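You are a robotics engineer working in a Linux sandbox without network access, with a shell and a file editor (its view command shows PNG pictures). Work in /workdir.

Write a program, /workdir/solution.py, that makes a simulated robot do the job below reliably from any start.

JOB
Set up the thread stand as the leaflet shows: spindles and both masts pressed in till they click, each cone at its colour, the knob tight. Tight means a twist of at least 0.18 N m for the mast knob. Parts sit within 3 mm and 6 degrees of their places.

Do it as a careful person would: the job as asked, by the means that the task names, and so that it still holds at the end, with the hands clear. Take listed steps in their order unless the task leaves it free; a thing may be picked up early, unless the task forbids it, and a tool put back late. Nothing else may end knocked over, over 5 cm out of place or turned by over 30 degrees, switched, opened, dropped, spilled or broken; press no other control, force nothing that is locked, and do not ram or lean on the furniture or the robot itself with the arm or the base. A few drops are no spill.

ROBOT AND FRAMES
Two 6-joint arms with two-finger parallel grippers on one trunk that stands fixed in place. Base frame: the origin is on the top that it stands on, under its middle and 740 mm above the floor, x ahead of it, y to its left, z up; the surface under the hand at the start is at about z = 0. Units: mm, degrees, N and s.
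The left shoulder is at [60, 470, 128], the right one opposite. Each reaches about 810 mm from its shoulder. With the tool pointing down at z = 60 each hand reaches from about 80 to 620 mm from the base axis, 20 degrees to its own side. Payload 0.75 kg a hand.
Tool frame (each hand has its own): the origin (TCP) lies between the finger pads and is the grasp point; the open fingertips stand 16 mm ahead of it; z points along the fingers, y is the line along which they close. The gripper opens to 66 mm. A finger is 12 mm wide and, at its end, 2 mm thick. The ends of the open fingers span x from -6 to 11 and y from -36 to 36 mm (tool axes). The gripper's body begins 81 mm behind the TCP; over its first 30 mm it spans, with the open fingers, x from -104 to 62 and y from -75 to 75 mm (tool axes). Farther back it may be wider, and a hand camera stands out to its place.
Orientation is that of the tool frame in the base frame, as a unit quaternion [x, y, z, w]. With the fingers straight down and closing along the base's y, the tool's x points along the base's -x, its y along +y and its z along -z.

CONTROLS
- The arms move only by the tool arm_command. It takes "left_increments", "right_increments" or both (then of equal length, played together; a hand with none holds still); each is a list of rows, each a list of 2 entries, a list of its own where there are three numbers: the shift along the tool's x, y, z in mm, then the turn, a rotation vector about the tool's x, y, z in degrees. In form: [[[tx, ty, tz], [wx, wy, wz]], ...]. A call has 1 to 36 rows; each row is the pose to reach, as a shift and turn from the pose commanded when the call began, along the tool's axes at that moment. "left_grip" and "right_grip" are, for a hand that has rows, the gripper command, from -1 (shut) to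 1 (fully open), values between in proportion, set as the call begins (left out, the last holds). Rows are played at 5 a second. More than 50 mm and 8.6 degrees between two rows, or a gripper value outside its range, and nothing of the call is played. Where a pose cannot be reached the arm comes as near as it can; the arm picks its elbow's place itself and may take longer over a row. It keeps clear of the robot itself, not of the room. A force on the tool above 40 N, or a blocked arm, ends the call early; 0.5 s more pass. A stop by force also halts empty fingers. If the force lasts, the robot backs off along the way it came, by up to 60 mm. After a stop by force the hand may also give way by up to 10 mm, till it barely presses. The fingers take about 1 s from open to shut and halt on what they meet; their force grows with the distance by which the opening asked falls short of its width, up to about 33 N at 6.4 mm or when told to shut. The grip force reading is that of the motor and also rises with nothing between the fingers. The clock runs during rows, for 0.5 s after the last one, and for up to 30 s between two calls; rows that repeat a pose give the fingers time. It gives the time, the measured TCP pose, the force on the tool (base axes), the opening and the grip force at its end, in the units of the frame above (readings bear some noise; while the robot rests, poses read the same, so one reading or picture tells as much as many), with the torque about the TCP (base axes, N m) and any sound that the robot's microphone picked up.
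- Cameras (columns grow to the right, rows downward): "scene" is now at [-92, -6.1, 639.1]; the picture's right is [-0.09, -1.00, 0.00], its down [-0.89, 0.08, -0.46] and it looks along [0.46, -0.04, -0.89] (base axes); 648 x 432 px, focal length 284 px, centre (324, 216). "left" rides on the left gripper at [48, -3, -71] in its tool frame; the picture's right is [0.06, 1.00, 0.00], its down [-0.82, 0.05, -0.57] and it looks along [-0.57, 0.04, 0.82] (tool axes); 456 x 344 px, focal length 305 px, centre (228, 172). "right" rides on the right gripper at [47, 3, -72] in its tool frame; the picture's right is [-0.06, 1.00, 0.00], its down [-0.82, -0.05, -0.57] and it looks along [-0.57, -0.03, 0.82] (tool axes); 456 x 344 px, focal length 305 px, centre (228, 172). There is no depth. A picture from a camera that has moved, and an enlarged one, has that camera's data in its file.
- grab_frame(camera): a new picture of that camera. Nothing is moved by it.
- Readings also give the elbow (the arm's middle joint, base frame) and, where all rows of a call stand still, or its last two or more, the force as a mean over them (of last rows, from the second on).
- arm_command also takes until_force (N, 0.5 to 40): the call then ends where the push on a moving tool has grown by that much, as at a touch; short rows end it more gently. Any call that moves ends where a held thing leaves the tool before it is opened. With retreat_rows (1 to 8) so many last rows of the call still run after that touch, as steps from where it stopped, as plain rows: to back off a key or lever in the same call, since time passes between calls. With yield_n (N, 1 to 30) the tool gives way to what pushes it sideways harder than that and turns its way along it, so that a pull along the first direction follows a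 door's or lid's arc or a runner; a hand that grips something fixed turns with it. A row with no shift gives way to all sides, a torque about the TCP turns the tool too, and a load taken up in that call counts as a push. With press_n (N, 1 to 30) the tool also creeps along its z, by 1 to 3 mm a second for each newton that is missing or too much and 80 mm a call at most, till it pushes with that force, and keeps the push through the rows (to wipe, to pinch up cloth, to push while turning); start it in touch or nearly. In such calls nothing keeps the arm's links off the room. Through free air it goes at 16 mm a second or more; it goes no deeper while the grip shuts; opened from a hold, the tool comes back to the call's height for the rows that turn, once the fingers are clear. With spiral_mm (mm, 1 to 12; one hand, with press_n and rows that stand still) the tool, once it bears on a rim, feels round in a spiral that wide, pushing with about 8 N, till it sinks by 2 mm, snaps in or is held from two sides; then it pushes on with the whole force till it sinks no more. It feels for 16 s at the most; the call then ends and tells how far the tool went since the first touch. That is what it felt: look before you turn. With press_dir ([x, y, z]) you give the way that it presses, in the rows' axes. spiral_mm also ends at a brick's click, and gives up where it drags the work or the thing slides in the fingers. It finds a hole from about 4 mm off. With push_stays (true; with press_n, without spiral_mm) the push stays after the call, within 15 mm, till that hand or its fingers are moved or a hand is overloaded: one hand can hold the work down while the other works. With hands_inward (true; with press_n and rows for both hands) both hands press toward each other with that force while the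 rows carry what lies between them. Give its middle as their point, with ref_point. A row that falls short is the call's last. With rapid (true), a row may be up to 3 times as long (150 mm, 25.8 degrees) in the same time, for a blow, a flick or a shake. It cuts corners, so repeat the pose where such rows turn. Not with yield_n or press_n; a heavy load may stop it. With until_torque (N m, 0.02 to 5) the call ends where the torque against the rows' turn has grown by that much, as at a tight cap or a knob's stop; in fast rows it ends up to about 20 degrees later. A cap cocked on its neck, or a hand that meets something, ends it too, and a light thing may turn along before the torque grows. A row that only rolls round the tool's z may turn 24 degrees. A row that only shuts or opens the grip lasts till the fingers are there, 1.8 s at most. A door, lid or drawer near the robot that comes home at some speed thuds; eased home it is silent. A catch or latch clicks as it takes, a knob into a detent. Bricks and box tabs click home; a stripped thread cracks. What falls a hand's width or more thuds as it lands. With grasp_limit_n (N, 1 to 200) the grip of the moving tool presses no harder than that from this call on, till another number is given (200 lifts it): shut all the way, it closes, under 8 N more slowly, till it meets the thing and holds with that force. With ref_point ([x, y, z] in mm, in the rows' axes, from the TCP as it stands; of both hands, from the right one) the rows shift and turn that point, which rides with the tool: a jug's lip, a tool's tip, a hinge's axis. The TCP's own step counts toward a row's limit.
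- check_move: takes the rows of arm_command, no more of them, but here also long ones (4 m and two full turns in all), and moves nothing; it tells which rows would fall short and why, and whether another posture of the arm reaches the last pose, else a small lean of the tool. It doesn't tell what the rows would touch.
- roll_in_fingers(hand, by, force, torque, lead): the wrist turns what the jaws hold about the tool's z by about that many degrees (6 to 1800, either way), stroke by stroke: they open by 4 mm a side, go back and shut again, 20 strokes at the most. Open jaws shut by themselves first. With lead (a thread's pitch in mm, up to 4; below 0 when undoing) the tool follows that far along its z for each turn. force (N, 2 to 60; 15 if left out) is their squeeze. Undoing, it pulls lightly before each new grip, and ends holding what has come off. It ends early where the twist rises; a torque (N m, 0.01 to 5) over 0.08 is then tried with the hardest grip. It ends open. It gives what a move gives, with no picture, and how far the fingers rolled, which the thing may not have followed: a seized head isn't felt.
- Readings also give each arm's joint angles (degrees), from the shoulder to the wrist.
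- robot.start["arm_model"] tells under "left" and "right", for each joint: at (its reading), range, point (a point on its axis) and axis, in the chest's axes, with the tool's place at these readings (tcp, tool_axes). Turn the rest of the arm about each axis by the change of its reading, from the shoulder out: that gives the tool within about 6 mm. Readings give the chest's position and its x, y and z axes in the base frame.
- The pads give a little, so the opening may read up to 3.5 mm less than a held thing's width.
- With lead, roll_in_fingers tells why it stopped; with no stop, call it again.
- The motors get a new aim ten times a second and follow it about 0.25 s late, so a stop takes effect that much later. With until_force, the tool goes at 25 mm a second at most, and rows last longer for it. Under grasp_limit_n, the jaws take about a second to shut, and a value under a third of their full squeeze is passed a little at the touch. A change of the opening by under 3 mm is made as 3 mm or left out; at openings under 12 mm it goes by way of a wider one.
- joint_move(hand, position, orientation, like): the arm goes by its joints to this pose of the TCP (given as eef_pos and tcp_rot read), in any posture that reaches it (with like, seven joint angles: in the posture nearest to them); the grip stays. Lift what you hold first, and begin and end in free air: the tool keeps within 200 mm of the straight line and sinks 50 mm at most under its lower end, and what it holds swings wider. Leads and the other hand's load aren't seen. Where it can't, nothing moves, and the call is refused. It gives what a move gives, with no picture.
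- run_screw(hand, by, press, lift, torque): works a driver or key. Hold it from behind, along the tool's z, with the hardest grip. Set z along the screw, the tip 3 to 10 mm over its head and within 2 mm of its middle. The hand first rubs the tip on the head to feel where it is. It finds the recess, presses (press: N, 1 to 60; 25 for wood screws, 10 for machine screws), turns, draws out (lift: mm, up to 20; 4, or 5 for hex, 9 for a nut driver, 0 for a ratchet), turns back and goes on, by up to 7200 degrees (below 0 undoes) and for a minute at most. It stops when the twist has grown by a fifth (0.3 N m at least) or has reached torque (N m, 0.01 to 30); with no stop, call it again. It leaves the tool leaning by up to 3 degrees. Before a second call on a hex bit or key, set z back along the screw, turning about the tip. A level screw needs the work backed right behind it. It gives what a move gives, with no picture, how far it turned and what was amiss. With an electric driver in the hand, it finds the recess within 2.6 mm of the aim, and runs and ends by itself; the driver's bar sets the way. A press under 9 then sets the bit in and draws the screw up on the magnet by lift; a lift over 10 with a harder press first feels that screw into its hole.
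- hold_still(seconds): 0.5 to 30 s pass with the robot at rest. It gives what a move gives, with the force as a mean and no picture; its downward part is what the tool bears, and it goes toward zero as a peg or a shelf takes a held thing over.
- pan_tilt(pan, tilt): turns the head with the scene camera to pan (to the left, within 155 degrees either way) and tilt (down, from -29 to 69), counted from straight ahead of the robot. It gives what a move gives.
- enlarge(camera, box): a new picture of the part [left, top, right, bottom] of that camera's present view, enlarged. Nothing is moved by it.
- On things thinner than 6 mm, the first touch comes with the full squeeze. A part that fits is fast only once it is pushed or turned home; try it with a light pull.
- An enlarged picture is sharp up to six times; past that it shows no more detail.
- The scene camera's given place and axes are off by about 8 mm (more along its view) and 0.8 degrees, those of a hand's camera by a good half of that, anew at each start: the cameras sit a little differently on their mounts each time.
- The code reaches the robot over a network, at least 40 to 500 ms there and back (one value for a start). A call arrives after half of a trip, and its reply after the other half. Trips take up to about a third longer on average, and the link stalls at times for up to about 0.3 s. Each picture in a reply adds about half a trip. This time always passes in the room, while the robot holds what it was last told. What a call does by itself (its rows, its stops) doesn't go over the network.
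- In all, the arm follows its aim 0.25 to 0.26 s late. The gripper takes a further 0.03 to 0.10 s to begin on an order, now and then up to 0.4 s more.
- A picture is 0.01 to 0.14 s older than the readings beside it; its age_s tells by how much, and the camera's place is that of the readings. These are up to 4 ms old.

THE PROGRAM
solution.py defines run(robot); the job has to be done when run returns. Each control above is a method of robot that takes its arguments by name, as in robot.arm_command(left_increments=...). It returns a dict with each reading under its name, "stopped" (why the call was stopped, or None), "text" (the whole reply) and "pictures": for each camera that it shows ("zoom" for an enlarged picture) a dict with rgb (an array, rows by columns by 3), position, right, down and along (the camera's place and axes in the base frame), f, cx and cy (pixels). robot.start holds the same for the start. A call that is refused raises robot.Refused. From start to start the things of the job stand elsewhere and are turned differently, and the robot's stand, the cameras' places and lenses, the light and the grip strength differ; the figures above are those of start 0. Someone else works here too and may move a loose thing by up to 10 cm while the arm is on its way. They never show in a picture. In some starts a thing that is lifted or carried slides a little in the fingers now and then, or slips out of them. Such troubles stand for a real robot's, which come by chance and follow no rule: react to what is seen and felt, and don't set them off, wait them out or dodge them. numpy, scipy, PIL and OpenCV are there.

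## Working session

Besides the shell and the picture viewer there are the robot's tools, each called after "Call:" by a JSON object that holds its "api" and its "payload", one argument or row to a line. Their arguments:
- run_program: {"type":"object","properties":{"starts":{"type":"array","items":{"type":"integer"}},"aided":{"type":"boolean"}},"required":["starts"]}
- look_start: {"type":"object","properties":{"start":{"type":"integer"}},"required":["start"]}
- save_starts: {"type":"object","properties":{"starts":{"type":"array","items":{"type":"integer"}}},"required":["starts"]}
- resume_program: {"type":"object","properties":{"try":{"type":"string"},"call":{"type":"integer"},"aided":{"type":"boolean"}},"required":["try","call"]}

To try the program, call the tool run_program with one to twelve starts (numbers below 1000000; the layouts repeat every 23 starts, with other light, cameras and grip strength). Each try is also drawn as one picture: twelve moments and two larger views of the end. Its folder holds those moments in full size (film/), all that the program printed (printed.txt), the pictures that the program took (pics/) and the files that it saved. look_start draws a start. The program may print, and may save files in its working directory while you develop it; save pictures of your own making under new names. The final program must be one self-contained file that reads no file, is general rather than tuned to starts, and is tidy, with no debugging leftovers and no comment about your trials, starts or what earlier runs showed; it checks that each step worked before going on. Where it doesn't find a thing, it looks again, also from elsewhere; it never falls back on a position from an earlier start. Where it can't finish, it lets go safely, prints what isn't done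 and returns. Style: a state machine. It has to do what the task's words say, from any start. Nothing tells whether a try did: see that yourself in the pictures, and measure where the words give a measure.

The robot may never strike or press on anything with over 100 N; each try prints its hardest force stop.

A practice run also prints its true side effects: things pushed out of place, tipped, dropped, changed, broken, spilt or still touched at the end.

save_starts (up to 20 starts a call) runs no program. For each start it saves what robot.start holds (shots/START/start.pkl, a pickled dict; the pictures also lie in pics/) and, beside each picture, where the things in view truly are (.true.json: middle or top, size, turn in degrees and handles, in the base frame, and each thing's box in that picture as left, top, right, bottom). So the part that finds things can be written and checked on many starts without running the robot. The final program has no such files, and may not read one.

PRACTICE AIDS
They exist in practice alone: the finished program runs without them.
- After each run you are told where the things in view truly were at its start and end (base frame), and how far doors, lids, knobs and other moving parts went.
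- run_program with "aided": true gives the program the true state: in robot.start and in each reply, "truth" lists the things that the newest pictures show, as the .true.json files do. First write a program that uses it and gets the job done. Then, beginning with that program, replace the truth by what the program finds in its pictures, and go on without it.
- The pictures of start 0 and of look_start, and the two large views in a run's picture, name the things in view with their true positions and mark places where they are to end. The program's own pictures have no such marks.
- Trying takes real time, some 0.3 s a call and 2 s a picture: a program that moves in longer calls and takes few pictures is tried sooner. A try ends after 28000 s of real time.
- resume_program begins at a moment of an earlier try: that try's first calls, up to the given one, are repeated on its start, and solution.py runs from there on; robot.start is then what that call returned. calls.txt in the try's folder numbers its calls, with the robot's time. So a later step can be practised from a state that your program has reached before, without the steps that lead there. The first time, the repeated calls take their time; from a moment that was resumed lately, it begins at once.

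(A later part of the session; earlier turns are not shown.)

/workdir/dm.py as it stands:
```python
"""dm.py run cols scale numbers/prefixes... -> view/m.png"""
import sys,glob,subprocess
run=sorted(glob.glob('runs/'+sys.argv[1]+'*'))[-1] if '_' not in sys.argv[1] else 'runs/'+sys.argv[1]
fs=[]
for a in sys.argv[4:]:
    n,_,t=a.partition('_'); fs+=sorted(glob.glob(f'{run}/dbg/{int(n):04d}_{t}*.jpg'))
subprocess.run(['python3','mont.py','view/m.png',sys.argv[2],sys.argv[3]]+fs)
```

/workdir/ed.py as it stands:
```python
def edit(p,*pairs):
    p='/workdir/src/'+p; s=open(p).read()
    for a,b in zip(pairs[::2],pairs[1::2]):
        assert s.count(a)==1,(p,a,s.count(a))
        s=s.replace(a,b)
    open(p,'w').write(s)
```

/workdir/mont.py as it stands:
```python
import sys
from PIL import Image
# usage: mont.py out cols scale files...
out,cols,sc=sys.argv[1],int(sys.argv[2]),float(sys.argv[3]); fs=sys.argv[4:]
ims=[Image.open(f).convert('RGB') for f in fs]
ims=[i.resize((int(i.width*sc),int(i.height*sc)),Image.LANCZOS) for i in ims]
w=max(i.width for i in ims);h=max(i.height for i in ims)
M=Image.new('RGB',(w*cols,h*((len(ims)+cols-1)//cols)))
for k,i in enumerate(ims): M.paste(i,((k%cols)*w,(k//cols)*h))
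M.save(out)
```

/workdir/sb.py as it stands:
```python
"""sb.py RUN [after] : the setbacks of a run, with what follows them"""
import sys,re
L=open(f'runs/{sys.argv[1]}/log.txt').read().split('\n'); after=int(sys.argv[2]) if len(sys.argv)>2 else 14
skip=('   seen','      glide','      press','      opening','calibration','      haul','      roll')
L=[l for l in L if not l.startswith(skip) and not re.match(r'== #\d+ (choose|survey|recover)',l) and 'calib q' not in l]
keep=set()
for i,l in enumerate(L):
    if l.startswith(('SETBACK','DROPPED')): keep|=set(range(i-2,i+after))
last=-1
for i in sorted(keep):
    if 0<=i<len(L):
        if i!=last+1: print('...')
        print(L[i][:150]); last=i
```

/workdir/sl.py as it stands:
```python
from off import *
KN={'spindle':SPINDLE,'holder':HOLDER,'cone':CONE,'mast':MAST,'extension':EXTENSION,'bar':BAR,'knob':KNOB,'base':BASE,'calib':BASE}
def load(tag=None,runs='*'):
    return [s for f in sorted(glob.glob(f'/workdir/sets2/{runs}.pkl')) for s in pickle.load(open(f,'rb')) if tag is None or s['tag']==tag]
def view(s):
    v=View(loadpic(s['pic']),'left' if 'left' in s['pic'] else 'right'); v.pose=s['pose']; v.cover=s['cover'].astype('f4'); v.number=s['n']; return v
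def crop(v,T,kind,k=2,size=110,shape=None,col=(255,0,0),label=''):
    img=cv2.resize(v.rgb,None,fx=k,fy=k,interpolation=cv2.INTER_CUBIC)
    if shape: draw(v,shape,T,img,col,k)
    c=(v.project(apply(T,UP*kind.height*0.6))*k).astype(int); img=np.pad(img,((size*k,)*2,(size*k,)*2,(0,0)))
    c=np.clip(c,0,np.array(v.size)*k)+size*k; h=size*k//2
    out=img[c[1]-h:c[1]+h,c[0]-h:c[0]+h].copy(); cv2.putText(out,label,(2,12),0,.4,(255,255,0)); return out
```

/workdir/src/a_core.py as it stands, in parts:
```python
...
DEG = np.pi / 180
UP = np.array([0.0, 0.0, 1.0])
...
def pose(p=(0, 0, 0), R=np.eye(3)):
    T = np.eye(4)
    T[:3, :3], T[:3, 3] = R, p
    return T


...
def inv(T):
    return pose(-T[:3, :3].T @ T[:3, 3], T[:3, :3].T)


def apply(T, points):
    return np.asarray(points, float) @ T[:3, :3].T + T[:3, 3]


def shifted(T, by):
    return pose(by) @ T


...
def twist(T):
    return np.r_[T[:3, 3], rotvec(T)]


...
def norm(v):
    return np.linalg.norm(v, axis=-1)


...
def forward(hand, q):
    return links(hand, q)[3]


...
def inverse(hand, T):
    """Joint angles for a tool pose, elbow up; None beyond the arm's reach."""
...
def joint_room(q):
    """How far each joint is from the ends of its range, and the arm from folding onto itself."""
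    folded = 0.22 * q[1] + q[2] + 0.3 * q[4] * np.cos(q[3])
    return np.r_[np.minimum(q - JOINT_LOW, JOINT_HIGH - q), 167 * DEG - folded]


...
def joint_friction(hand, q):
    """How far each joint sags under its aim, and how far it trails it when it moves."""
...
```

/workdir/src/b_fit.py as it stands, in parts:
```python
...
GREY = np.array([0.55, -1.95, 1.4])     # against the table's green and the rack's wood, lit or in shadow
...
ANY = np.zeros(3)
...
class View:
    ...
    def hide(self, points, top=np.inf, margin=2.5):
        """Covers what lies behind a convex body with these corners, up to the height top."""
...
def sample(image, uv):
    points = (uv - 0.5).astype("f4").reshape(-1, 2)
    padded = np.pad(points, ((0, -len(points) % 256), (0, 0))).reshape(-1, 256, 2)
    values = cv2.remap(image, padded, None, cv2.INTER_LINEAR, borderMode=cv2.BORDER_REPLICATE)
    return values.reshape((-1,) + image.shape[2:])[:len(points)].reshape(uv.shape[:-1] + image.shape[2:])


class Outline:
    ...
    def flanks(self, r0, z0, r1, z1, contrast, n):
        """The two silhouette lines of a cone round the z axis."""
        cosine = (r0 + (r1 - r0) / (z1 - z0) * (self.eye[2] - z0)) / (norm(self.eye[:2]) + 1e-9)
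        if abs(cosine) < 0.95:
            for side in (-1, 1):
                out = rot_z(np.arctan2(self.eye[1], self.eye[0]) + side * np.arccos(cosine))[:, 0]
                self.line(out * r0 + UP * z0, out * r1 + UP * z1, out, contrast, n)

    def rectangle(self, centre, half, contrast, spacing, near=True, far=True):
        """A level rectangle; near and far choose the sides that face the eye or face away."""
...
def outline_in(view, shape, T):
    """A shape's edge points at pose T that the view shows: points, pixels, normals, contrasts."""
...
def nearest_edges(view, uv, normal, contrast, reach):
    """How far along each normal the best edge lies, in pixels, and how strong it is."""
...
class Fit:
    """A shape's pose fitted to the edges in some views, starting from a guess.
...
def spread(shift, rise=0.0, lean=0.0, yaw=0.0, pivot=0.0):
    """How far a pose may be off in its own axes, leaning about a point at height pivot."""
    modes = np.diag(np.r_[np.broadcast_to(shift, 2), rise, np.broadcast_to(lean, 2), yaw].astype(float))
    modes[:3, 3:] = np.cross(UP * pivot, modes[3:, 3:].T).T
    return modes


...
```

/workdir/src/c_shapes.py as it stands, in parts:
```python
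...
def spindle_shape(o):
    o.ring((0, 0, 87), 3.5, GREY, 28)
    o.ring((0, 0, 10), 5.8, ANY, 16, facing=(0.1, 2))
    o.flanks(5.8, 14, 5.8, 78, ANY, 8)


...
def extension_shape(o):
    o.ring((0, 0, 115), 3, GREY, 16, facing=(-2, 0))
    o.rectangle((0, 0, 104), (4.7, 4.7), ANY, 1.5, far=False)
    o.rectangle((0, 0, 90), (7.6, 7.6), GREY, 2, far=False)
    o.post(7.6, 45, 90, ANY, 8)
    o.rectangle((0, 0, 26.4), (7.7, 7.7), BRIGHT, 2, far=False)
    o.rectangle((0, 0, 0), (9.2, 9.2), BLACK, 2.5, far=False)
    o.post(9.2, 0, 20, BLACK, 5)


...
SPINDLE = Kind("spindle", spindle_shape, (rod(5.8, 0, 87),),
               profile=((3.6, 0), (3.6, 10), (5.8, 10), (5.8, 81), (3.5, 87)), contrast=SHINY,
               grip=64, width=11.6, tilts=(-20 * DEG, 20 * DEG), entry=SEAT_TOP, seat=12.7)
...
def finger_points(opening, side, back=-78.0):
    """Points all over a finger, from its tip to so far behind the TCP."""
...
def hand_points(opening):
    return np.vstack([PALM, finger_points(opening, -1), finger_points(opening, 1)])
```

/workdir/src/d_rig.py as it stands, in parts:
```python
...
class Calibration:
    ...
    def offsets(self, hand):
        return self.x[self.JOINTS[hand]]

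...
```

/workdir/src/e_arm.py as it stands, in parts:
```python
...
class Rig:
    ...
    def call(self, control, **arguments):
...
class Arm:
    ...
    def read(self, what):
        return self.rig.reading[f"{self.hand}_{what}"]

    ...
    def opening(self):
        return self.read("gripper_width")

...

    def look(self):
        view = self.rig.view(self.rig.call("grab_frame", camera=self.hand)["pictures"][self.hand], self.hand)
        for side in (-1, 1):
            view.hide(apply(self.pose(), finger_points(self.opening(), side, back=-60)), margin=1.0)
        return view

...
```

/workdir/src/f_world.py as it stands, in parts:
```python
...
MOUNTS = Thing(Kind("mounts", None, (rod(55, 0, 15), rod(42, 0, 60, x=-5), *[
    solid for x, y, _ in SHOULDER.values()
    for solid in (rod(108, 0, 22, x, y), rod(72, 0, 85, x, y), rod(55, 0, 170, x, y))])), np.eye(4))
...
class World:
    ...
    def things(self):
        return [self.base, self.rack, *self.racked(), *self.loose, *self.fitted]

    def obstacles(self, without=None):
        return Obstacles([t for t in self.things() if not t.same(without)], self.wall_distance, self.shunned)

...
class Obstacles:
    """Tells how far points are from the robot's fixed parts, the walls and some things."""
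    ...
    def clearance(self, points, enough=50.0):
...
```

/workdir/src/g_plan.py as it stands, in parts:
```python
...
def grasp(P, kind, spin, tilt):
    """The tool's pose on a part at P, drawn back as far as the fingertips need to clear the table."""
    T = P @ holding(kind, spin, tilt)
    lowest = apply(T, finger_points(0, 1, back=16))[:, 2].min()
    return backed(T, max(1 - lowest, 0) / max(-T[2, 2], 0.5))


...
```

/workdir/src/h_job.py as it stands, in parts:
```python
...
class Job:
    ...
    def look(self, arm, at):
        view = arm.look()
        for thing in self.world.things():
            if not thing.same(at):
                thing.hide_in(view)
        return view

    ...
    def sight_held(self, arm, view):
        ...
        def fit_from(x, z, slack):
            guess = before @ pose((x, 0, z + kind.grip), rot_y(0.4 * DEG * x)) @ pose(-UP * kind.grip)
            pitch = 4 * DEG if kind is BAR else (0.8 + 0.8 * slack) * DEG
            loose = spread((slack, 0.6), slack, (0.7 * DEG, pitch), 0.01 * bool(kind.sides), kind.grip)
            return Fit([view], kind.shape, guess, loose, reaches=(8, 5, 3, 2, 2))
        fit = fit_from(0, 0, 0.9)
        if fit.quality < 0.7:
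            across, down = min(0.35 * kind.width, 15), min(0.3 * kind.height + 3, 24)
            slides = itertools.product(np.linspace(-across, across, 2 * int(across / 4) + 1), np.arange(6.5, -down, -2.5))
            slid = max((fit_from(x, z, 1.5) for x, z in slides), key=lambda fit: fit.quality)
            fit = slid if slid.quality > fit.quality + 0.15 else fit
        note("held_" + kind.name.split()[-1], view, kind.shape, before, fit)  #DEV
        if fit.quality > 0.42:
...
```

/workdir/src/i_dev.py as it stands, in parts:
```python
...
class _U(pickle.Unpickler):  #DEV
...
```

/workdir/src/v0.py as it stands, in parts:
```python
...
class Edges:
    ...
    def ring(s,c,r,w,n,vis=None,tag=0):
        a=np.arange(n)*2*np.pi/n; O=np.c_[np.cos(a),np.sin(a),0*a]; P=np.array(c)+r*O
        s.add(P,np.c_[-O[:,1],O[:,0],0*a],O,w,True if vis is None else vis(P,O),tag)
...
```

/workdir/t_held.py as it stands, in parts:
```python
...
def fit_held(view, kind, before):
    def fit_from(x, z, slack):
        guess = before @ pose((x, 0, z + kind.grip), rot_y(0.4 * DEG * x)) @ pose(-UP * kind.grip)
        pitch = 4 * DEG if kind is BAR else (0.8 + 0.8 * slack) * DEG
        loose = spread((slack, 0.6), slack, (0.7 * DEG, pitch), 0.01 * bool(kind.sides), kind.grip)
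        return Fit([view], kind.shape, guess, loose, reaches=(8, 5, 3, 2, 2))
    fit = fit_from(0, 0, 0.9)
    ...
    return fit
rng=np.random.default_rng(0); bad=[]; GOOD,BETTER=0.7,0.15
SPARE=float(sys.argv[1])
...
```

View /workdir/view/m.png

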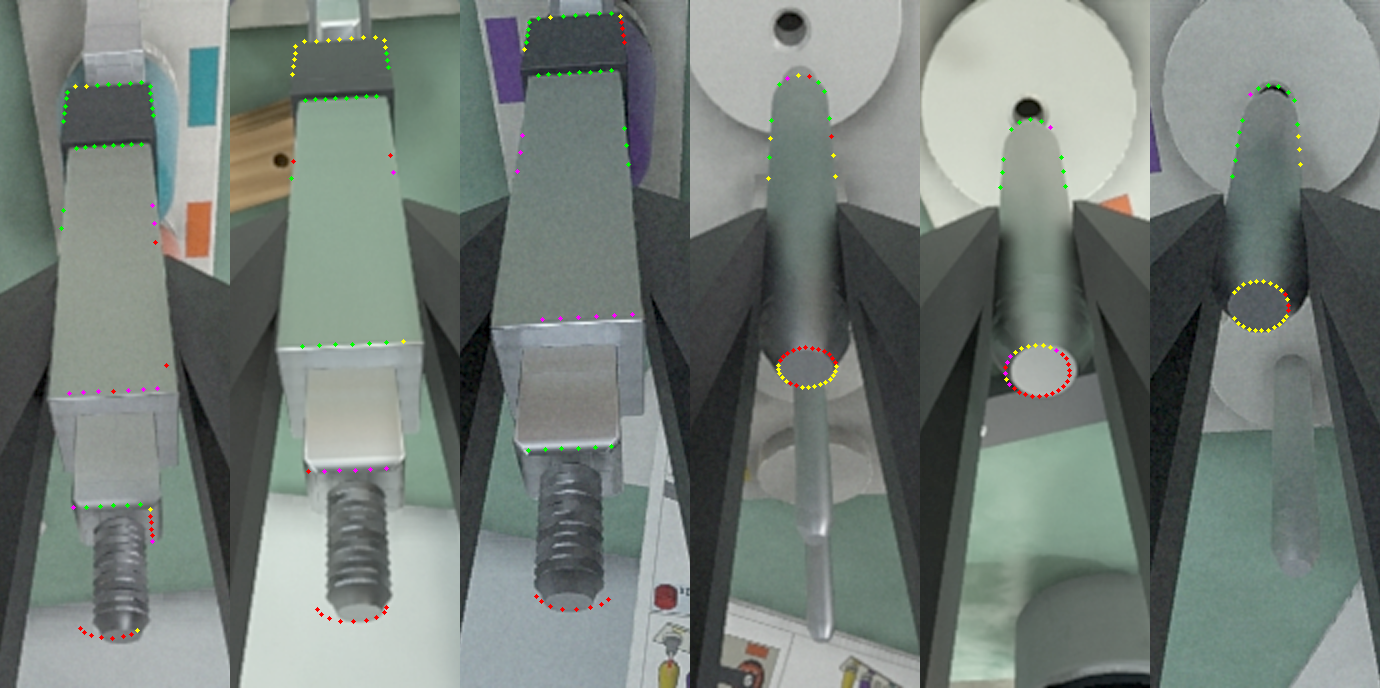

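```bash
cd /workdir && python3 - <<'E'
from ed import edit
edit('c_shapes.py','''    o.ring((0, 0, 115), 3, GREY, 16, facing=(-2, 0))
    o.rectangle((0, 0, 104), (4.7, 4.7), ANY, 1.5, far=False)
''','''    o.ring((0, 0, 115), 1.9, ANY, 16, facing=(-2, -0.1))
    o.flanks(2.7, 108, 2.7, 113, ANY, 3)
    o.rectangle((0, 0, 104), (4.7, 4.7), ANY, 1.5, far=False)
''','''    o.ring((0, 0, 87), 3.5, GREY, 28)
''','''    o.ring((0, 0, 87), 3.5, GREY if norm(o.eye - UP * 87) > 75 else ANY, 28)
''')
E
sed -i 's/reaches=(8, 5, 3, 2, 2))/reaches=RE)/; s/^SPARE=.*/SPARE=float(sys.argv[1]); RE=eval(os.environ["RE"])/' t_held.py
(RE="(8,5,3,3)" python3 t_held.py 6 spindle extension mast cone holder > u1.txt &  RE="(8,5,4,4)" python3 t_held.py 6 spindle extension mast cone holder > u2.txt; wait); cat u1.txt; echo; cat u2.txt; cat t_sight.py
```

```text
   spindle 6_start1 205 q 0.88 n 39 [-2.9 -0.1  2.1  0.3 -1.4  0. ]
   spindle 6_start7 232 q 0.96 n 37 [-1.2 -0.1 -7.4  0.1 -0.4  0. ]
spindle 23 q pct [0.64 0.72 0.85] slid: foot err [0.99 2.4  4.57] z [0.76 2.74 7.97] 0.1s
   extension 6_start6 806 q 0.84 n 44 [ 5.2  0.2 -6.4  0.   2.8  0.1]
extension 6 q pct [0.64 0.67 0.77] slid: foot err [0.15 0.54 1.34] z [0.56 2.84 7.16] 0.1s
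mast 4 q pct [0.82 0.83 0.85] slid: foot err [0.06 0.15 5.1 ] z [0.21 0.51 1.22] 0.1s
   cone 6_start4 529 q 0.77 n 70 [-0.6  1.2 -2.9  0.   1.2  0. ]
   cone 6_start7 414 q 0.76 n 62 [-0.8  0.3 -3.9  0.   0.6  0. ]
cone 19 q pct [0.63 0.68 0.77] slid: foot err [1.43 1.81 6.05] z [0.51 0.75 4.63] 0.4s
   holder 6_start4 463 q 0.44 n 17 [ 0.4 -0.3  0.  -0.2 -0.2  0. ]
holder 22 q pct [0.44 0.79 0.89] slid: foot err [0.07 0.22 0.44] z [0.52 0.9  1.19] 0.1s

   spindle 6_start0 83 q 0.83 n 36 [-3.9  0.3  3.6 -0.4 -2.1  0. ]
   spindle 6_start1 205 q 0.93 n 41 [-2.9 -0.1  2.1  0.3 -1.4  0. ]
   spindle 6_start7 232 q 0.94 n 38 [ -0.1  -0.2 -10.1   0.1   1.2   0. ]
spindle 23 q pct [0.66 0.73 0.87] slid: foot err [1.16 2.46 4.48] z [1.63 3.18 9.69] 0.1s
   extension 6_start6 806 q 0.88 n 46 [ 5.2  0.2 -6.4  0.   2.8  0. ]
   extension 6_start7 602 q 0.84 n 54 [ 0.7 -0.1 -3.2 -0.1  0.2  0. ]
extension 6 q pct [0.75 0.76 0.83] slid: foot err [0.26 1.28 1.32] z [1.13 5.07 7.18] 0.1s
mast 4 q pct [0.84 0.84 0.86] slid: foot err [0.07 0.17 3.63] z [0.43 0.99 1.39] 0.1s
   cone 6_start4 529 q 0.81 n 74 [-0.6  1.2 -2.8  0.   1.1  0. ]
   cone 6_start7 414 q 0.84 n 68 [-0.7  0.2 -5.   0.1  1.7  0. ]
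cone 19 q pct [0.63 0.72 0.82] slid: foot err [0.97 1.81 2.27] z [0.48 0.72 0.87] 0.3s
   holder 6_start4 463 q 0.46 n 18 [ 0.4 -0.2  0.  -0.2 -0.2  0. ]
holder 22 q pct [0.46 0.83 0.89] slid: foot err [0.09 0.28 0.38] z [0.73 1.21 1.91] 0.1s
import sys,time
from sl import *
def sight(v,kind,guess,span):
    yaw = span * {BAR: 0.004, MAST: 0.005, EXTENSION: 0.025, BASE:0.005}.get(kind, 0)
    return locate(v,kind.shape,guess,(span,span,0,0,0,yaw),spread(3, kind.width/12, 0.3 * DEG, yaw, kind.grip))
if __name__!='x':
  rng=np.random.default_rng(0); bad=[]
  for tag in sys.argv[1:]:
    kind=KN[tag]; S=load(tag); n=ok=0; qs=[]; wq=[]; t0=time.time()
    for s in S:
        v=view(s); ref=max((sight(v,kind,g,6) for g in (s['guess'],s['fit'])),key=lambda f:f.quality); qs.append(ref.quality); miss=0
        R=flat(*apply(ref.pose,UP*kind.grip)[:2],yaw_of(ref.pose),s['guess'][2,3])
        for k in range(3):
            g=R@flat(*rng.uniform(-10,10,2),rng.uniform(-1,1)*{BAR:.03,MAST:.05,EXTENSION:.25,BASE:.03}.get(kind,0)); f=sight(v,kind,g,14); n+=1
            if norm(apply(f.pose,UP*kind.grip)-apply(ref.pose,UP*kind.grip))<1.5: ok+=1
            else: miss+=1; wq.append(round(float(f.quality),2))
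        if miss or ref.quality<.5: bad.append(crop(v,ref.pose,kind,1,240,shape=kind.shape,label=f"{s['run'][2:]} {s['n']} q{ref.quality:.2f} m{miss}"))
    print(tag,f'{ok}/{n}','q',np.percentile(qs,[0,5,25,50,90]),'wrong q',sorted(wq)[::-1][:12],'%.2fs'%((time.time()-t0)/len(S)/5))
  if bad: save('view/m.png',bad[:42],7)
```

```bash
cd /workdir && python3 - <<'E'
s=open('t_held.py').read()
s=s.replace('''        return Fit([view], kind.shape, guess, loose, reaches=RE)
''','''        fit = Fit([view], kind.shape, guess, loose, reaches=RE)
        x, _, z = apply(inv(before) @ fit.pose, UP * kind.grip) - UP * kind.grip
        fit.quality -= 0.25 * abs(x) / kind.width + 0.015 * max(z, 0)
        return fit
''').replace('GOOD,BETTER=0.7,0.15','GOOD,BETTER=eval(os.environ["GB"])')
open('t_held.py','w').write(s)
E
(GB=0.85,0.08 RE="(8,5,3,3)" python3 t_held.py 6 spindle extension mast cone holder knob bar > u1.txt &  GB=0.8,0.1 RE="(8,5,4,4)" python3 t_held.py 6 spindle extension mast cone holder knob bar > u2.txt; wait); cat u1.txt; echo; cat u2.txt; python3 t_sight.py spindle extension cone placed_spindle 2>&1 | tail -5
```

```text
   spindle 6_start0 143 q 0.86 n 42 [-3.4  0.2  3.2  0.3 -2.1  0. ]
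   spindle 6_start1 205 q 0.78 n 39 [-2.9 -0.1  2.1  0.3 -1.4  0. ]
   spindle 6_start7 232 q 0.93 n 37 [-1.2 -0.1 -7.4  0.1 -0.4  0. ]
spindle 23 q pct [0.64 0.71 0.84] slid: foot err [0.47 1.99 4.55] z [0.48 1.7  4.28] 0.1s
   extension 6_start6 806 q 0.76 n 44 [ 5.2  0.2 -6.4  0.   2.8  0.1]
extension 6 q pct [0.63 0.67 0.75] slid: foot err [0.13 0.31 1.34] z [0.52 1.68 7.16] 0.1s
mast 4 q pct [0.82 0.83 0.85] slid: foot err [0.06 0.11 5.1 ] z [0.27 0.47 0.97] 0.1s
   cone 6_start4 529 q 0.77 n 70 [-0.6  1.2 -2.9  0.   1.2  0. ]
   cone 6_start7 414 q 0.75 n 62 [-0.8  0.3 -3.9  0.   0.6  0. ]
cone 19 q pct [0.67 0.69 0.78] slid: foot err [0.95 1.85 4.01] z [0.4  0.64 2.28] 0.5s
   holder 6_start4 463 q 0.43 n 17 [ 0.4 -0.3  0.  -0.2 -0.2  0. ]
holder 22 q pct [0.43 0.8  0.89] slid: foot err [0.06 0.14 0.44] z [0.41 0.82 1.14] 0.1s
knob 3 q pct [0.91 0.92 0.95] slid: foot err [0.12 0.3  0.49] z [0.34 0.41 0.55] 0.1s
bar 7 q pct [0.73 0.75 0.88] slid: foot err [0.31 0.71 1.45] z [1.04 1.73 2.72] 0.1s

   spindle 6_start1 205 q 0.83 n 41 [-2.9 -0.1  2.1  0.3 -1.4  0. ]
   spindle 6_start7 232 q 0.94 n 38 [ -0.1  -0.2 -10.1   0.1   1.2   0. ]
spindle 23 q pct [0.66 0.71 0.84] slid: foot err [1.01 2.5  4.6 ] z [1.29 2.56 7.99] 0.1s
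   extension 6_start6 806 q 0.79 n 46 [ 5.2  0.2 -6.4  0.   2.8  0. ]
   extension 6_start7 602 q 0.83 n 54 [ 0.7 -0.1 -3.2 -0.1  0.2  0. ]
extension 6 q pct [0.74 0.76 0.8 ] slid: foot err [0.16 0.34 1.29] z [0.58 1.57 5.57] 0.1s
mast 4 q pct [0.84 0.84 0.85] slid: foot err [0.08 0.11 3.63] z [0.35 0.77 1.25] 0.1s
   cone 6_start4 529 q 0.81 n 74 [-0.6  1.2 -2.8  0.   1.1  0. ]
   cone 6_start7 414 q 0.84 n 68 [-0.7  0.2 -5.   0.1  1.7  0. ]
cone 19 q pct [0.71 0.73 0.82] slid: foot err [1.2  1.84 2.57] z [0.47 0.72 6.5 ] 0.4s
   holder 6_start4 463 q 0.46 n 18 [ 0.4 -0.2  0.  -0.2 -0.2  0. ]
holder 22 q pct [0.46 0.82 0.89] slid: foot err [0.12 0.28 0.38] z [0.73 1.21 1.91] 0.1s
knob 3 q pct [0.88 0.88 0.88] slid: foot err [0.31 0.38 0.4 ] z [1.06 1.21 1.53] 0.0s
bar 7 q pct [0.76 0.76 0.89] slid: foot err [0.39 0.73 1.95] z [1.57 1.92 2.37] 0.1s
Traceback (most recent call last):
  File "/workdir/t_sight.py", line 9, in <module>
    kind=KN[tag]; S=load(tag); n=ok=0; qs=[]; wq=[]; t0=time.time()
         ~~^^^^^
KeyError: 'placed_spindle'
```

```bash
cd /workdir && cat > t_h5.py <<'E'
from sl import *
kind=SPINDLE; R=[]
for s in load('held_spindle'):
    v=view(s); v.cover[:]=-np.inf
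    for side in (-1,1): v.hide(apply(s['tool'],finger_points(kind.width+5.5,side,back=-60)),margin=1.0)
    f=Fit([v],kind.shape,s['guess'],spread((.7,.6),.7,(.7*DEG,1.*DEG),0,kind.grip),(8,5,3,3))
    p,uv,nm,c=outline_in(v,kind.shape,f.pose); off,st=nearest_edges(v,uv,nm,c,3); rng=norm(apply(f.pose,p)-v.pose[:3,3]); mm=off*rng/v.f
    top=(p[:,2]>86)&(st>.06); side=top&(abs(p[:,1])>2.5); fl=(p[:,2]>12)&(p[:,2]<80)&(st>.06); bot=(p[:,2]<11)&(st>.06)
    R.append([np.median(mm[m]) if m.any() else np.nan for m in (top,side,fl,bot)]+list(twist(inv(s['guess']@pose(UP*64))@f.pose@pose(UP*64))[[0,2,4]]/(1,1,DEG)))
print(np.nanmedian(R,0),np.nanstd(R,0))
E
python3 t_h5.py;  python3 t_sight.py spindle extension cone 2>&1 | tail -5
```

```text
[-0.01 -0.01  0.09 -0.03 -0.06 -0.05  0.02] [0.03 0.06 0.09 0.33 0.22 0.24 0.22]
spindle 161/162 q [0.64 0.68 0.75 0.8  0.89] wrong q [0.7] 0.03s
extension 36/36 q [0.65 0.67 0.72 0.73 0.86] wrong q [] 0.08s
cone 130/138 q [0.71 0.76 0.8  0.88 0.97] wrong q [0.82, 0.81, 0.77, 0.74, 0.69, 0.68, 0.67, 0.59] 0.04s
```

```bash
cd /workdir && python3 - <<'E'
from ed import edit
edit('e_arm.py','''    def look(self):
        view = self.rig.view(self.rig.call("grab_frame", camera=self.hand)["pictures"][self.hand], self.hand)
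        for side in (-1, 1):
            view.hide(apply(self.pose(), finger_points(self.opening(), side, back=-60)), margin=1.0)
''','''    def look(self, spare=0.0):
        """The hand camera's view with the fingers covered, but for so much more between them."""
        view = self.rig.view(self.rig.call("grab_frame", camera=self.hand)["pictures"][self.hand], self.hand)
        for side in (-1, 1):
            view.hide(apply(self.pose(), finger_points(self.opening() + spare, side, back=-60)), margin=1.0)
''')
edit('h_job.py','''        view = arm.look()
        for thing in self.world.things():''','''        view = arm.look(spare=0 if self.held is None else 6)
        for thing in self.world.things():''',
'''            return Fit([view], kind.shape, guess, loose, reaches=(8, 5, 3, 2, 2))
        fit = fit_from(0, 0, 0.9)
        if fit.quality < 0.7:
            across, down = min(0.35 * kind.width, 15), min(0.3 * kind.height + 3, 24)
            slides = itertools.product(np.linspace(-across, across, 2 * int(across / 4) + 1), np.arange(6.5, -down, -2.5))
            slid = max((fit_from(x, z, 1.5) for x, z in slides), key=lambda fit: fit.quality)
            fit = slid if slid.quality > fit.quality + 0.15 else fit
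''','''            fit = Fit([view], kind.shape, guess, loose, reaches=(8, 5, 3, 3))
            x, _, z = apply(inv(before) @ fit.pose, UP * kind.grip) - UP * kind.grip
            fit.quality -= 0.25 * abs(x) / kind.width + 0.015 * max(z, 0)   # it is likelier to have slid down
            return fit
        fit = fit_from(0, 0, 0.9)
        if fit.quality < 0.82:
            across, down = int(kind.width / 13), min(0.3 * kind.height + 3, 24)
            slides = itertools.product(4.5 * np.arange(-across, across + 1), np.arange(6.5, -down, -2.5))
            slid = max((fit_from(x, z, 1.5) for x, z in slides), key=lambda fit: fit.quality)
            fit = slid if slid.quality > fit.quality + 0.1 else fit
''')
edit('b_fit.py','''    padded = np.pad(points, ((0, -len(points) % 256), (0, 0))).reshape(-1, 256, 2)''','''    padded = np.pad(points, ((0, 256 - len(points) % 256), (0, 0))).reshape(-1, 256, 2)''')
E
ls runs/036_start0/film | head -20; ls runs/036_start0/pics | tail -130 | grep png | tr '\n' ' '
```

```text
00_0s.png
01_46s.png
02_104s.png
03_162s.png
04_232s.png
05_368s.png
06_513s.png
07_791s.png
08_953s.png
09_1117s.png
10_1378s.png
11_1542s.png
744_right.png 746_right.png 749_left.png 752_right.png 754_right.png 757_left.png 759_left.png 761_left.png 763_left.png 767_zoom.png 768_zoom.png 769_zoom.png 770_zoom.png 771_zoom.png 772_zoom.png 773_zoom.png 774_zoom.png 775_zoom.png 776_zoom.png 777_zoom.png 778_zoom.png 781_right.png 783_right.png 785_right.png 787_right.png 790_right.png 792_right.png 795_left.png 798_right.png 800_right.png 803_left.png 805_left.png 807_left.png 809_left.png 814_zoom.png 815_zoom.png 816_zoom.png 817_zoom.png 818_zoom.png 819_zoom.png 820_zoom.png 821_zoom.png 822_zoom.png 823_zoom.png 824_zoom.png 825_zoom.png 827_right.png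 829_right.png 831_right.png 833_right.png 836_right.png 838_right.png 841_left.png 844_right.png 846_right.png 849_left.png 852_left.png 854_left.png 856_left.png 860_zoom.png 861_zoom.png 862_zoom.png 863_zoom.png 864_zoom.png 865_zoom.png 
```

View /workdir/runs/036_start0/film.png

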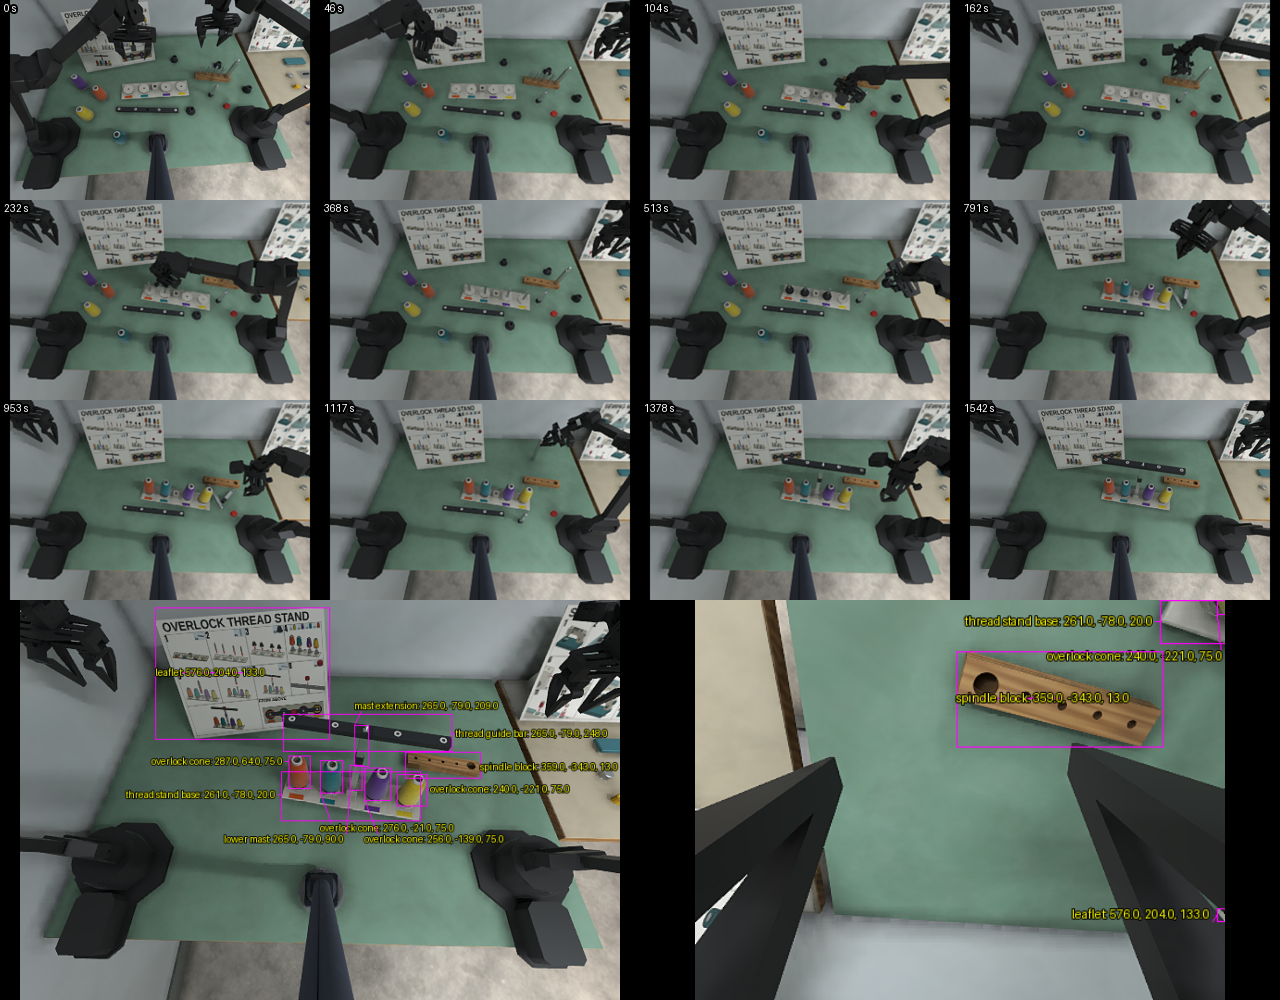

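```bash
cd /workdir && cat > t_st.py <<'E'
from off import *
from off import _U
def state(run,n=None):
    fs=sorted(glob.glob(f'/workdir/runs/{run}/st/*.pkl')); f=fs[-1] if n is None else f'/workdir/runs/{run}/st/{n:04d}.pkl'
    name,d,cal,aims,n=_U(open(f,'rb')).load(); return name,d,cal,aims
def why(hand,T,opening,w,load=None):
    q=inverse(hand,T); out={'joint':None if q is None else (joint_room(q)/DEG).round().tolist()}
    if q is None: return out
    P=apply(T,hand_points(round(opening)))
    for t in [MOUNTS]+w.things():
        c=Obstacles([t],w.wall_distance).clearance(P) if t is not MOUNTS else Obstacles([],w.wall_distance).clearance(P)
        if c<20: out[str(t)+str(t.pose[:2,3].round())]=round(float(c),1)
    out['all']=round(float(clearance(hand,T,opening,w.obstacles())),1); return out
E
cat > t1.py <<'E'
from t_st import *
name,d,cal,aims=state('036_start5'); w=d['world']; T=forward('right',aims['right']-joint_friction('right',aims['right'])[0]+cal.offsets('right'))
print(name,T[:3,3],d['held'],d['doubtful']); 
for r in (0,5,10,20,45): print(r,why('right',shifted(T,UP*r),54,w))
name,d,cal,aims=state('036_start1'); w=d['world']; th=[t for t in w.loose if t.kind is SPINDLE][0]; print(th.pose)
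for tilt in (-150,-130,-110,-90,-70,-50,-30):
  for spin in (0,np.pi):
    G=grasp(th.pose,SPINDLE,spin,tilt*DEG*np.cos(spin)); 
    if G[2,2]>0: G=grasp(th.pose,SPINDLE,spin,-tilt*DEG*np.cos(spin))
    print(tilt,spin>0,G[:3,2].round(1),why('right',G,32,w))
name,d,cal,aims=state('036_start6',172); w=d['world']; c=d['carry']; G=grasp(c.thing.pose,SPINDLE,c.pick_spin,c.pick_tilt); print(G,why('right',G,32,w)); print([(str(t),t.pose[:2,3].round()) for t in w.things()])
E
python3 t1.py
```

```text
finish [ 196.35 -202.19   26.4 ] None None
0 {'joint': [74.0, 64.0, 35.0, 92.0, 33.0, 66.0, 21.0], 'base[ 291. -100.]': 3.8, 'cone holder[ 191. -199.]': 2.6, 'all': 2.6}
5 {'joint': [74.0, 65.0, 35.0, 92.0, 34.0, 67.0, 22.0], 'base[ 291. -100.]': 7.2, 'cone holder[ 191. -199.]': 4.4, 'all': 4.4}
10 {'joint': [74.0, 66.0, 35.0, 93.0, 35.0, 68.0, 22.0], 'base[ 291. -100.]': 11.8, 'cone holder[ 191. -199.]': 4.4, 'all': 4.4}
20 {'joint': [74.0, 67.0, 36.0, 93.0, 37.0, 69.0, 22.0], 'cone holder[ 191. -199.]': 4.4, 'all': 4.4}
45 {'joint': [74.0, 65.0, 38.0, 95.0, 42.0, 72.0, 24.0], 'all': 21.1}
[[   0.04   -0.72   -0.7   224.93]
 [  -0.04   -0.7     0.71 -197.04]
 [  -1.     -0.     -0.05   21.7 ]
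 [   0.      0.      0.      1.  ]]
-150 False [-0.6  0.6 -0.5] {'joint': [111.0, 47.0, 38.0, 53.0, 53.0, 17.0, 26.0], 'base[230. -86.]': 0.0, 'spindle[ 225. -197.]': 8.7, 'mast extension[ 315. -281.]': 3.1, 'all': -15.9}
-150 True [-0.6  0.6 -0.5] {'joint': [112.0, 46.0, 38.0, 53.0, 53.0, 129.0, 25.0], 'base[230. -86.]': 0.0, 'spindle[ 225. -197.]': 8.9, 'mast extension[ 315. -281.]': 0.0, 'all': -60.5}
-130 False [-0.4  0.4 -0.8] {'joint': [102.0, 56.0, 39.0, 69.0, 39.0, 40.0, 26.0], 'base[230. -86.]': 0.0, 'spindle[ 225. -197.]': 8.9, 'all': 0.0}
-130 True [-0.4  0.4 -0.8] {'joint': [103.0, 55.0, 39.0, 69.0, 39.0, 107.0, 26.0], 'base[230. -86.]': 0.0, 'spindle[ 225. -197.]': 8.7, 'mast extension[ 315. -281.]': 0.0, 'all': 0.0}
-110 False [-0.2  0.2 -1. ] {'joint': [90.0, 59.0, 43.0, 97.0, 34.0, 73.0, 28.0], 'base[230. -86.]': 0.0, 'spindle[ 225. -197.]': 9.6, 'all': 0.0}
-110 True [-0.2  0.2 -1. ] {'joint': [91.0, 59.0, 43.0, 97.0, 34.0, 74.0, 28.0], 'base[230. -86.]': 0.0, 'spindle[ 225. -197.]': 9.3, 'spindle[ 173. -106.]': 7.9, 'all': 0.0}
-90 False [ 0. -0. -1.] {'joint': [79.0, 56.0, 50.0, 117.0, 41.0, 102.0, 31.0], 'base[230. -86.]': 0.0, 'spindle[ 225. -197.]': 10.3, 'spindle[ 173. -106.]': 2.4, 'all': 0.0}
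-90 True [ 0. -0. -1.] {'joint': [79.0, 56.0, 49.0, 117.0, 41.0, 45.0, 30.0], 'base[230. -86.]': 0.0, 'spindle[ 225. -197.]': 10.3, 'spindle[ 173. -106.]': 5.4, 'all': 0.0}
-70 False [ 0.3 -0.3 -0.9] {'joint': [69.0, 48.0, 57.0, 100.0, 53.0, 120.0, 34.0], 'base[230. -86.]': -0.6, 'spindle[ 225. -197.]': 9.3, 'spindle[ 173. -106.]': -2.4, 'all': -2.4}
-70 True [ 0.3 -0.3 -0.9] {'joint': [70.0, 49.0, 57.0, 100.0, 53.0, 27.0, 33.0], 'base[230. -86.]': -1.8, 'spindle[ 225. -197.]': 9.6, 'spindle[ 173. -106.]': -1.3, 'all': -1.8}
-50 False [ 0.5 -0.5 -0.7] {'joint': [63.0, 38.0, 66.0, 90.0, 37.0, 129.0, 37.0], 'mounts[0. 0.]': 11.4, 'base[230. -86.]': -0.9, 'rack[ 392. -265.]': 11.4, 'lower mast[ 395. -342.]': 11.4, 'spindle[ 225. -197.]': 8.7, 'guide bar[ 331. -420.]': 11.4, 'orange cone[241. 156.]': 11.4, 'teal cone[117. 194.]': 11.4, 'purple cone[387. 367.]': 11.4, 'yellow cone[236. 423.]': 11.4, 'cone holder[119.  30.]': 11.4, 'cone holder[ 509. -288.]': 11.4, 'cone holder[ 327. -492.]': 11.4, 'cone holder[ 553. -403.]': 11.4, 'knob[ 295. -342.]': 11.4, 'mast extension[ 315. -281.]': 11.4, 'spindle[366. -38.]': 11.4, 'spindle[286. -66.]': 11.4, 'spindle[ 173. -106.]': -3.7, 'all': -3.7}
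-50 True [ 0.5 -0.5 -0.7] {'joint': [63.0, 39.0, 65.0, 90.0, 37.0, 17.0, 37.0], 'base[230. -86.]': -1.9, 'spindle[ 225. -197.]': 8.9, 'spindle[ 173. -106.]': -2.4, 'all': -2.4}
-30 False [ 0.6 -0.6 -0.5] {'joint': [59.0, 26.0, 70.0, 82.0, 21.0, 133.0, 40.0], 'mounts[0. 0.]': -3.7, 'base[230. -86.]': -27.4, 'rack[ 392. -265.]': -3.7, 'lower mast[ 395. -342.]': -3.7, 'spindle[ 225. -197.]': -3.7, 'guide bar[ 331. -420.]': -3.7, 'orange cone[241. 156.]': -3.7, 'teal cone[117. 194.]': -3.7, 'purple cone[387. 367.]': -3.7, 'yellow cone[236. 423.]': -3.7, 'cone holder[119.  30.]': -3.7, 'cone holder[ 509. -288.]': -3.7, 'cone holder[ 327. -492.]': -3.7, 'cone holder[ 553. -403.]': -3.7, 'knob[ 295. -342.]': -3.7, 'mast extension[ 315. -281.]': -3.7, 'spindle[366. -38.]': -3.7, 'spindle[286. -66.]': -3.7, 'spindle[ 173. -106.]': -5.2, 'all': -102.8}
-30 True [ 0.6 -0.6 -0.5] {'joint': [59.0, 27.0, 71.0, 82.0, 21.0, 13.0, 40.0], 'mounts[0. 0.]': -1.1, 'base[230. -86.]': -27.0, 'rack[ 392. -265.]': -1.1, 'lower mast[ 395. -342.]': -1.1, 'spindle[ 225. -197.]': -1.1, 'guide bar[ 331. -420.]': -1.1, 'orange cone[241. 156.]': -1.1, 'teal cone[117. 194.]': -1.1, 'purple cone[387. 367.]': -1.1, 'yellow cone[236. 423.]': -1.1, 'cone holder[119.  30.]': -1.1, 'cone holder[ 509. -288.]': -1.1, 'cone holder[ 327. -492.]': -1.1, 'cone holder[ 553. -403.]': -1.1, 'knob[ 295. -342.]': -1.1, 'mast extension[ 315. -281.]': -1.1, 'spindle[366. -38.]': -1.1, 'spindle[286. -66.]': -1.1, 'spindle[ 173. -106.]': -4.8, 'all': -27.0}
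[[ -0.54   0.74  -0.4  399.  ]
 [  0.59   0.67   0.44 -52.45]
 [  0.6   -0.    -0.8   14.99]
 [  0.     0.     0.     1.  ]] {'joint': [112.0, 20.0, 43.0, 81.0, 46.0, 91.0, 72.0], 'rack[ 459. -198.]': 4.6, 'spindle[ 440. -164.]': 12.9, 'cone holder[417.  -2.]': 7.4, 'spindle[350.   2.]': 8.8, 'all': 4.6}
[('base', array([ 306., -117.])), ('rack', array([ 459., -198.])), ('spindle', array([ 440., -164.])), ('spindle', array([ 458., -197.])), ('spindle', array([ 477., -231.])), ('lower mast', array([ 496., -266.])), ('guide bar', array([141., 114.])), ('orange cone', array([411., 306.])), ('teal cone', array([284., 318.])), ('purple cone', array([417., 394.])), ('yellow cone', array([329., 502.])), ('cone holder', array([ 180., -210.])), ('cone holder', array([ 201., -310.])), ('cone holder', array([ 502., -378.])), ('cone holder', array([417.,  -2.])), ('knob', array([ 354., -435.])), ('mast extension', array([ 376., -353.])), ('spindle', array([350.,   2.]))]
```

```bash
cd /workdir && python3 sb.py 036_start1 16 | head -24; python3 sb.py 036_start4 9 | grep -A9 "DROPPED mast\|did not get hold" | head -40; python3 dm.py 036_start1 2 1 $(ls runs/036_start1/dbg | grep examine | grep jpg | cut -c1-4)
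```

```text
...
== #170 place t=304
      #173 arm_command ['heard: thud, thud']
DROPPED spindle at [ 271.45 -180.7   202.04]
SETBACK place injected drop
== #184 hunt t=324
   hunt spindle 0.44 [ 183. -155.   29.] lean 90
   #192 examine_spindle q=0.69 n=101 d [  7.4  -0.5 -16.    0.2   2.9  -0. ] at [ 224.9 -197.    21.7]
   #194 examine_spindle q=0.69 n=101 d [  7.4  -0.5 -16.    0.2   2.9  -0. ] at [ 224.9 -197.    21.7]
== #194 pick t=342
pick spindle [ 393.86 -308.55   15.  ] lean 0 to -60.0 [ 173.52 -105.88   12.7 ] lean 0 right tilt 10 10 cost 0.2
   #197 spindle q=0.79 n=41 d [-3.4  0.2  0.3  0.1  0.1 -0. ] at [ 394.  -305.2   15.3]
   #199 spindle q=0.74 n=40 d [-0.8  0.1  0.7  0.1  0.  -0. ] at [ 393.9 -304.4   16. ]
      held [-0.3   0.99 -0.25  0.24  0.08  0.31]
== #203 place t=372
   #205 held_spindle q=0.61 n=23 d [-0.6  0.3 -0.2  0.2  0.2  0. ] at [ 174.5 -107.2   47. ]
   #205 base q=0.96 n=51 d [-0.6 -0.3  0.   0.   0.  -0.1] at [229.5 -86.2   0. ]
   #214 placed_spindle q=0.64 n=39 d [ 1.1  0.2 -0.6 -0.2 -0.3  0. ] at [ 174.  -105.7   12.1]
== #214 press t=392
press spindle right
...
== #248 place t=476
   #250 held_holder q=0.80 n=34 d [ 0.3 -0.2  0.1  0.1 -0.1  0. ] at [124.4  30.3  24.2]
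SETBACK choose no hand can get the spindle to its place
SETBACK pick the fingers did not get hold of the cone holder
== #429 pick t=810
pick cone holder [166.17 153.96   0.  ] lean 0 to -145.0 [ 109.81 -162.67   23.2 ] lean 0 right tilt 20 20 cost 3.5
   #431 holder q=0.89 n=51 d [ 0.9 -0.4 -0.1 -0.   0.1 -0. ] at [166.5 154.8  -0.1]
   #433 holder q=0.86 n=45 d [-0.2  0.4  0.9  0.   0.1 -0. ] at [166.1 154.6   0.8]
      held [-1.22  1.65 -1.69  0.29  0.22 -0.26]
== #438 place t=830
   #440 held_holder q=0.94 n=47 d [-0.4  0.1 -0.2  0.1  0.8 -0. ] at [ 110.7 -163.4  120.8]
   #440 base q=0.88 n=50 d [-1.6  0.3  0.   0.   0.  -0. ] at [207.9 -58.1   0. ]
...
--
DROPPED mast extension at [ 231.24 -158.42  251.5 ]
SETBACK place injected drop
== #687 hunt t=1270
   hunt mast extension 0.70 [544.  87.   9.] lean 91
   hunt mast extension 0.64 [543. 124.   9.] lean 92
   hunt mast extension 0.46 [138. 392.   9.] lean 91
   hunt mast extension 0.35 [ 717. -566.    9.] lean 91
   #695 examine_extension q=0.37 n=76 d [-7.4  3.7 -1.4  1.8  1.3  0.2] at [542.5  28.   17.4]
   #697 examine_extension q=0.37 n=76 d [-7.4  3.7 -1.4  1.8  1.3  0.2] at [542.5  28.   17.4]
   #699 examine_extension q=0.39 n=64 d [  0.9  -9.3 -15.5   0.3  -0.3   0.2] at [527.5 196.3   9.7]
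```

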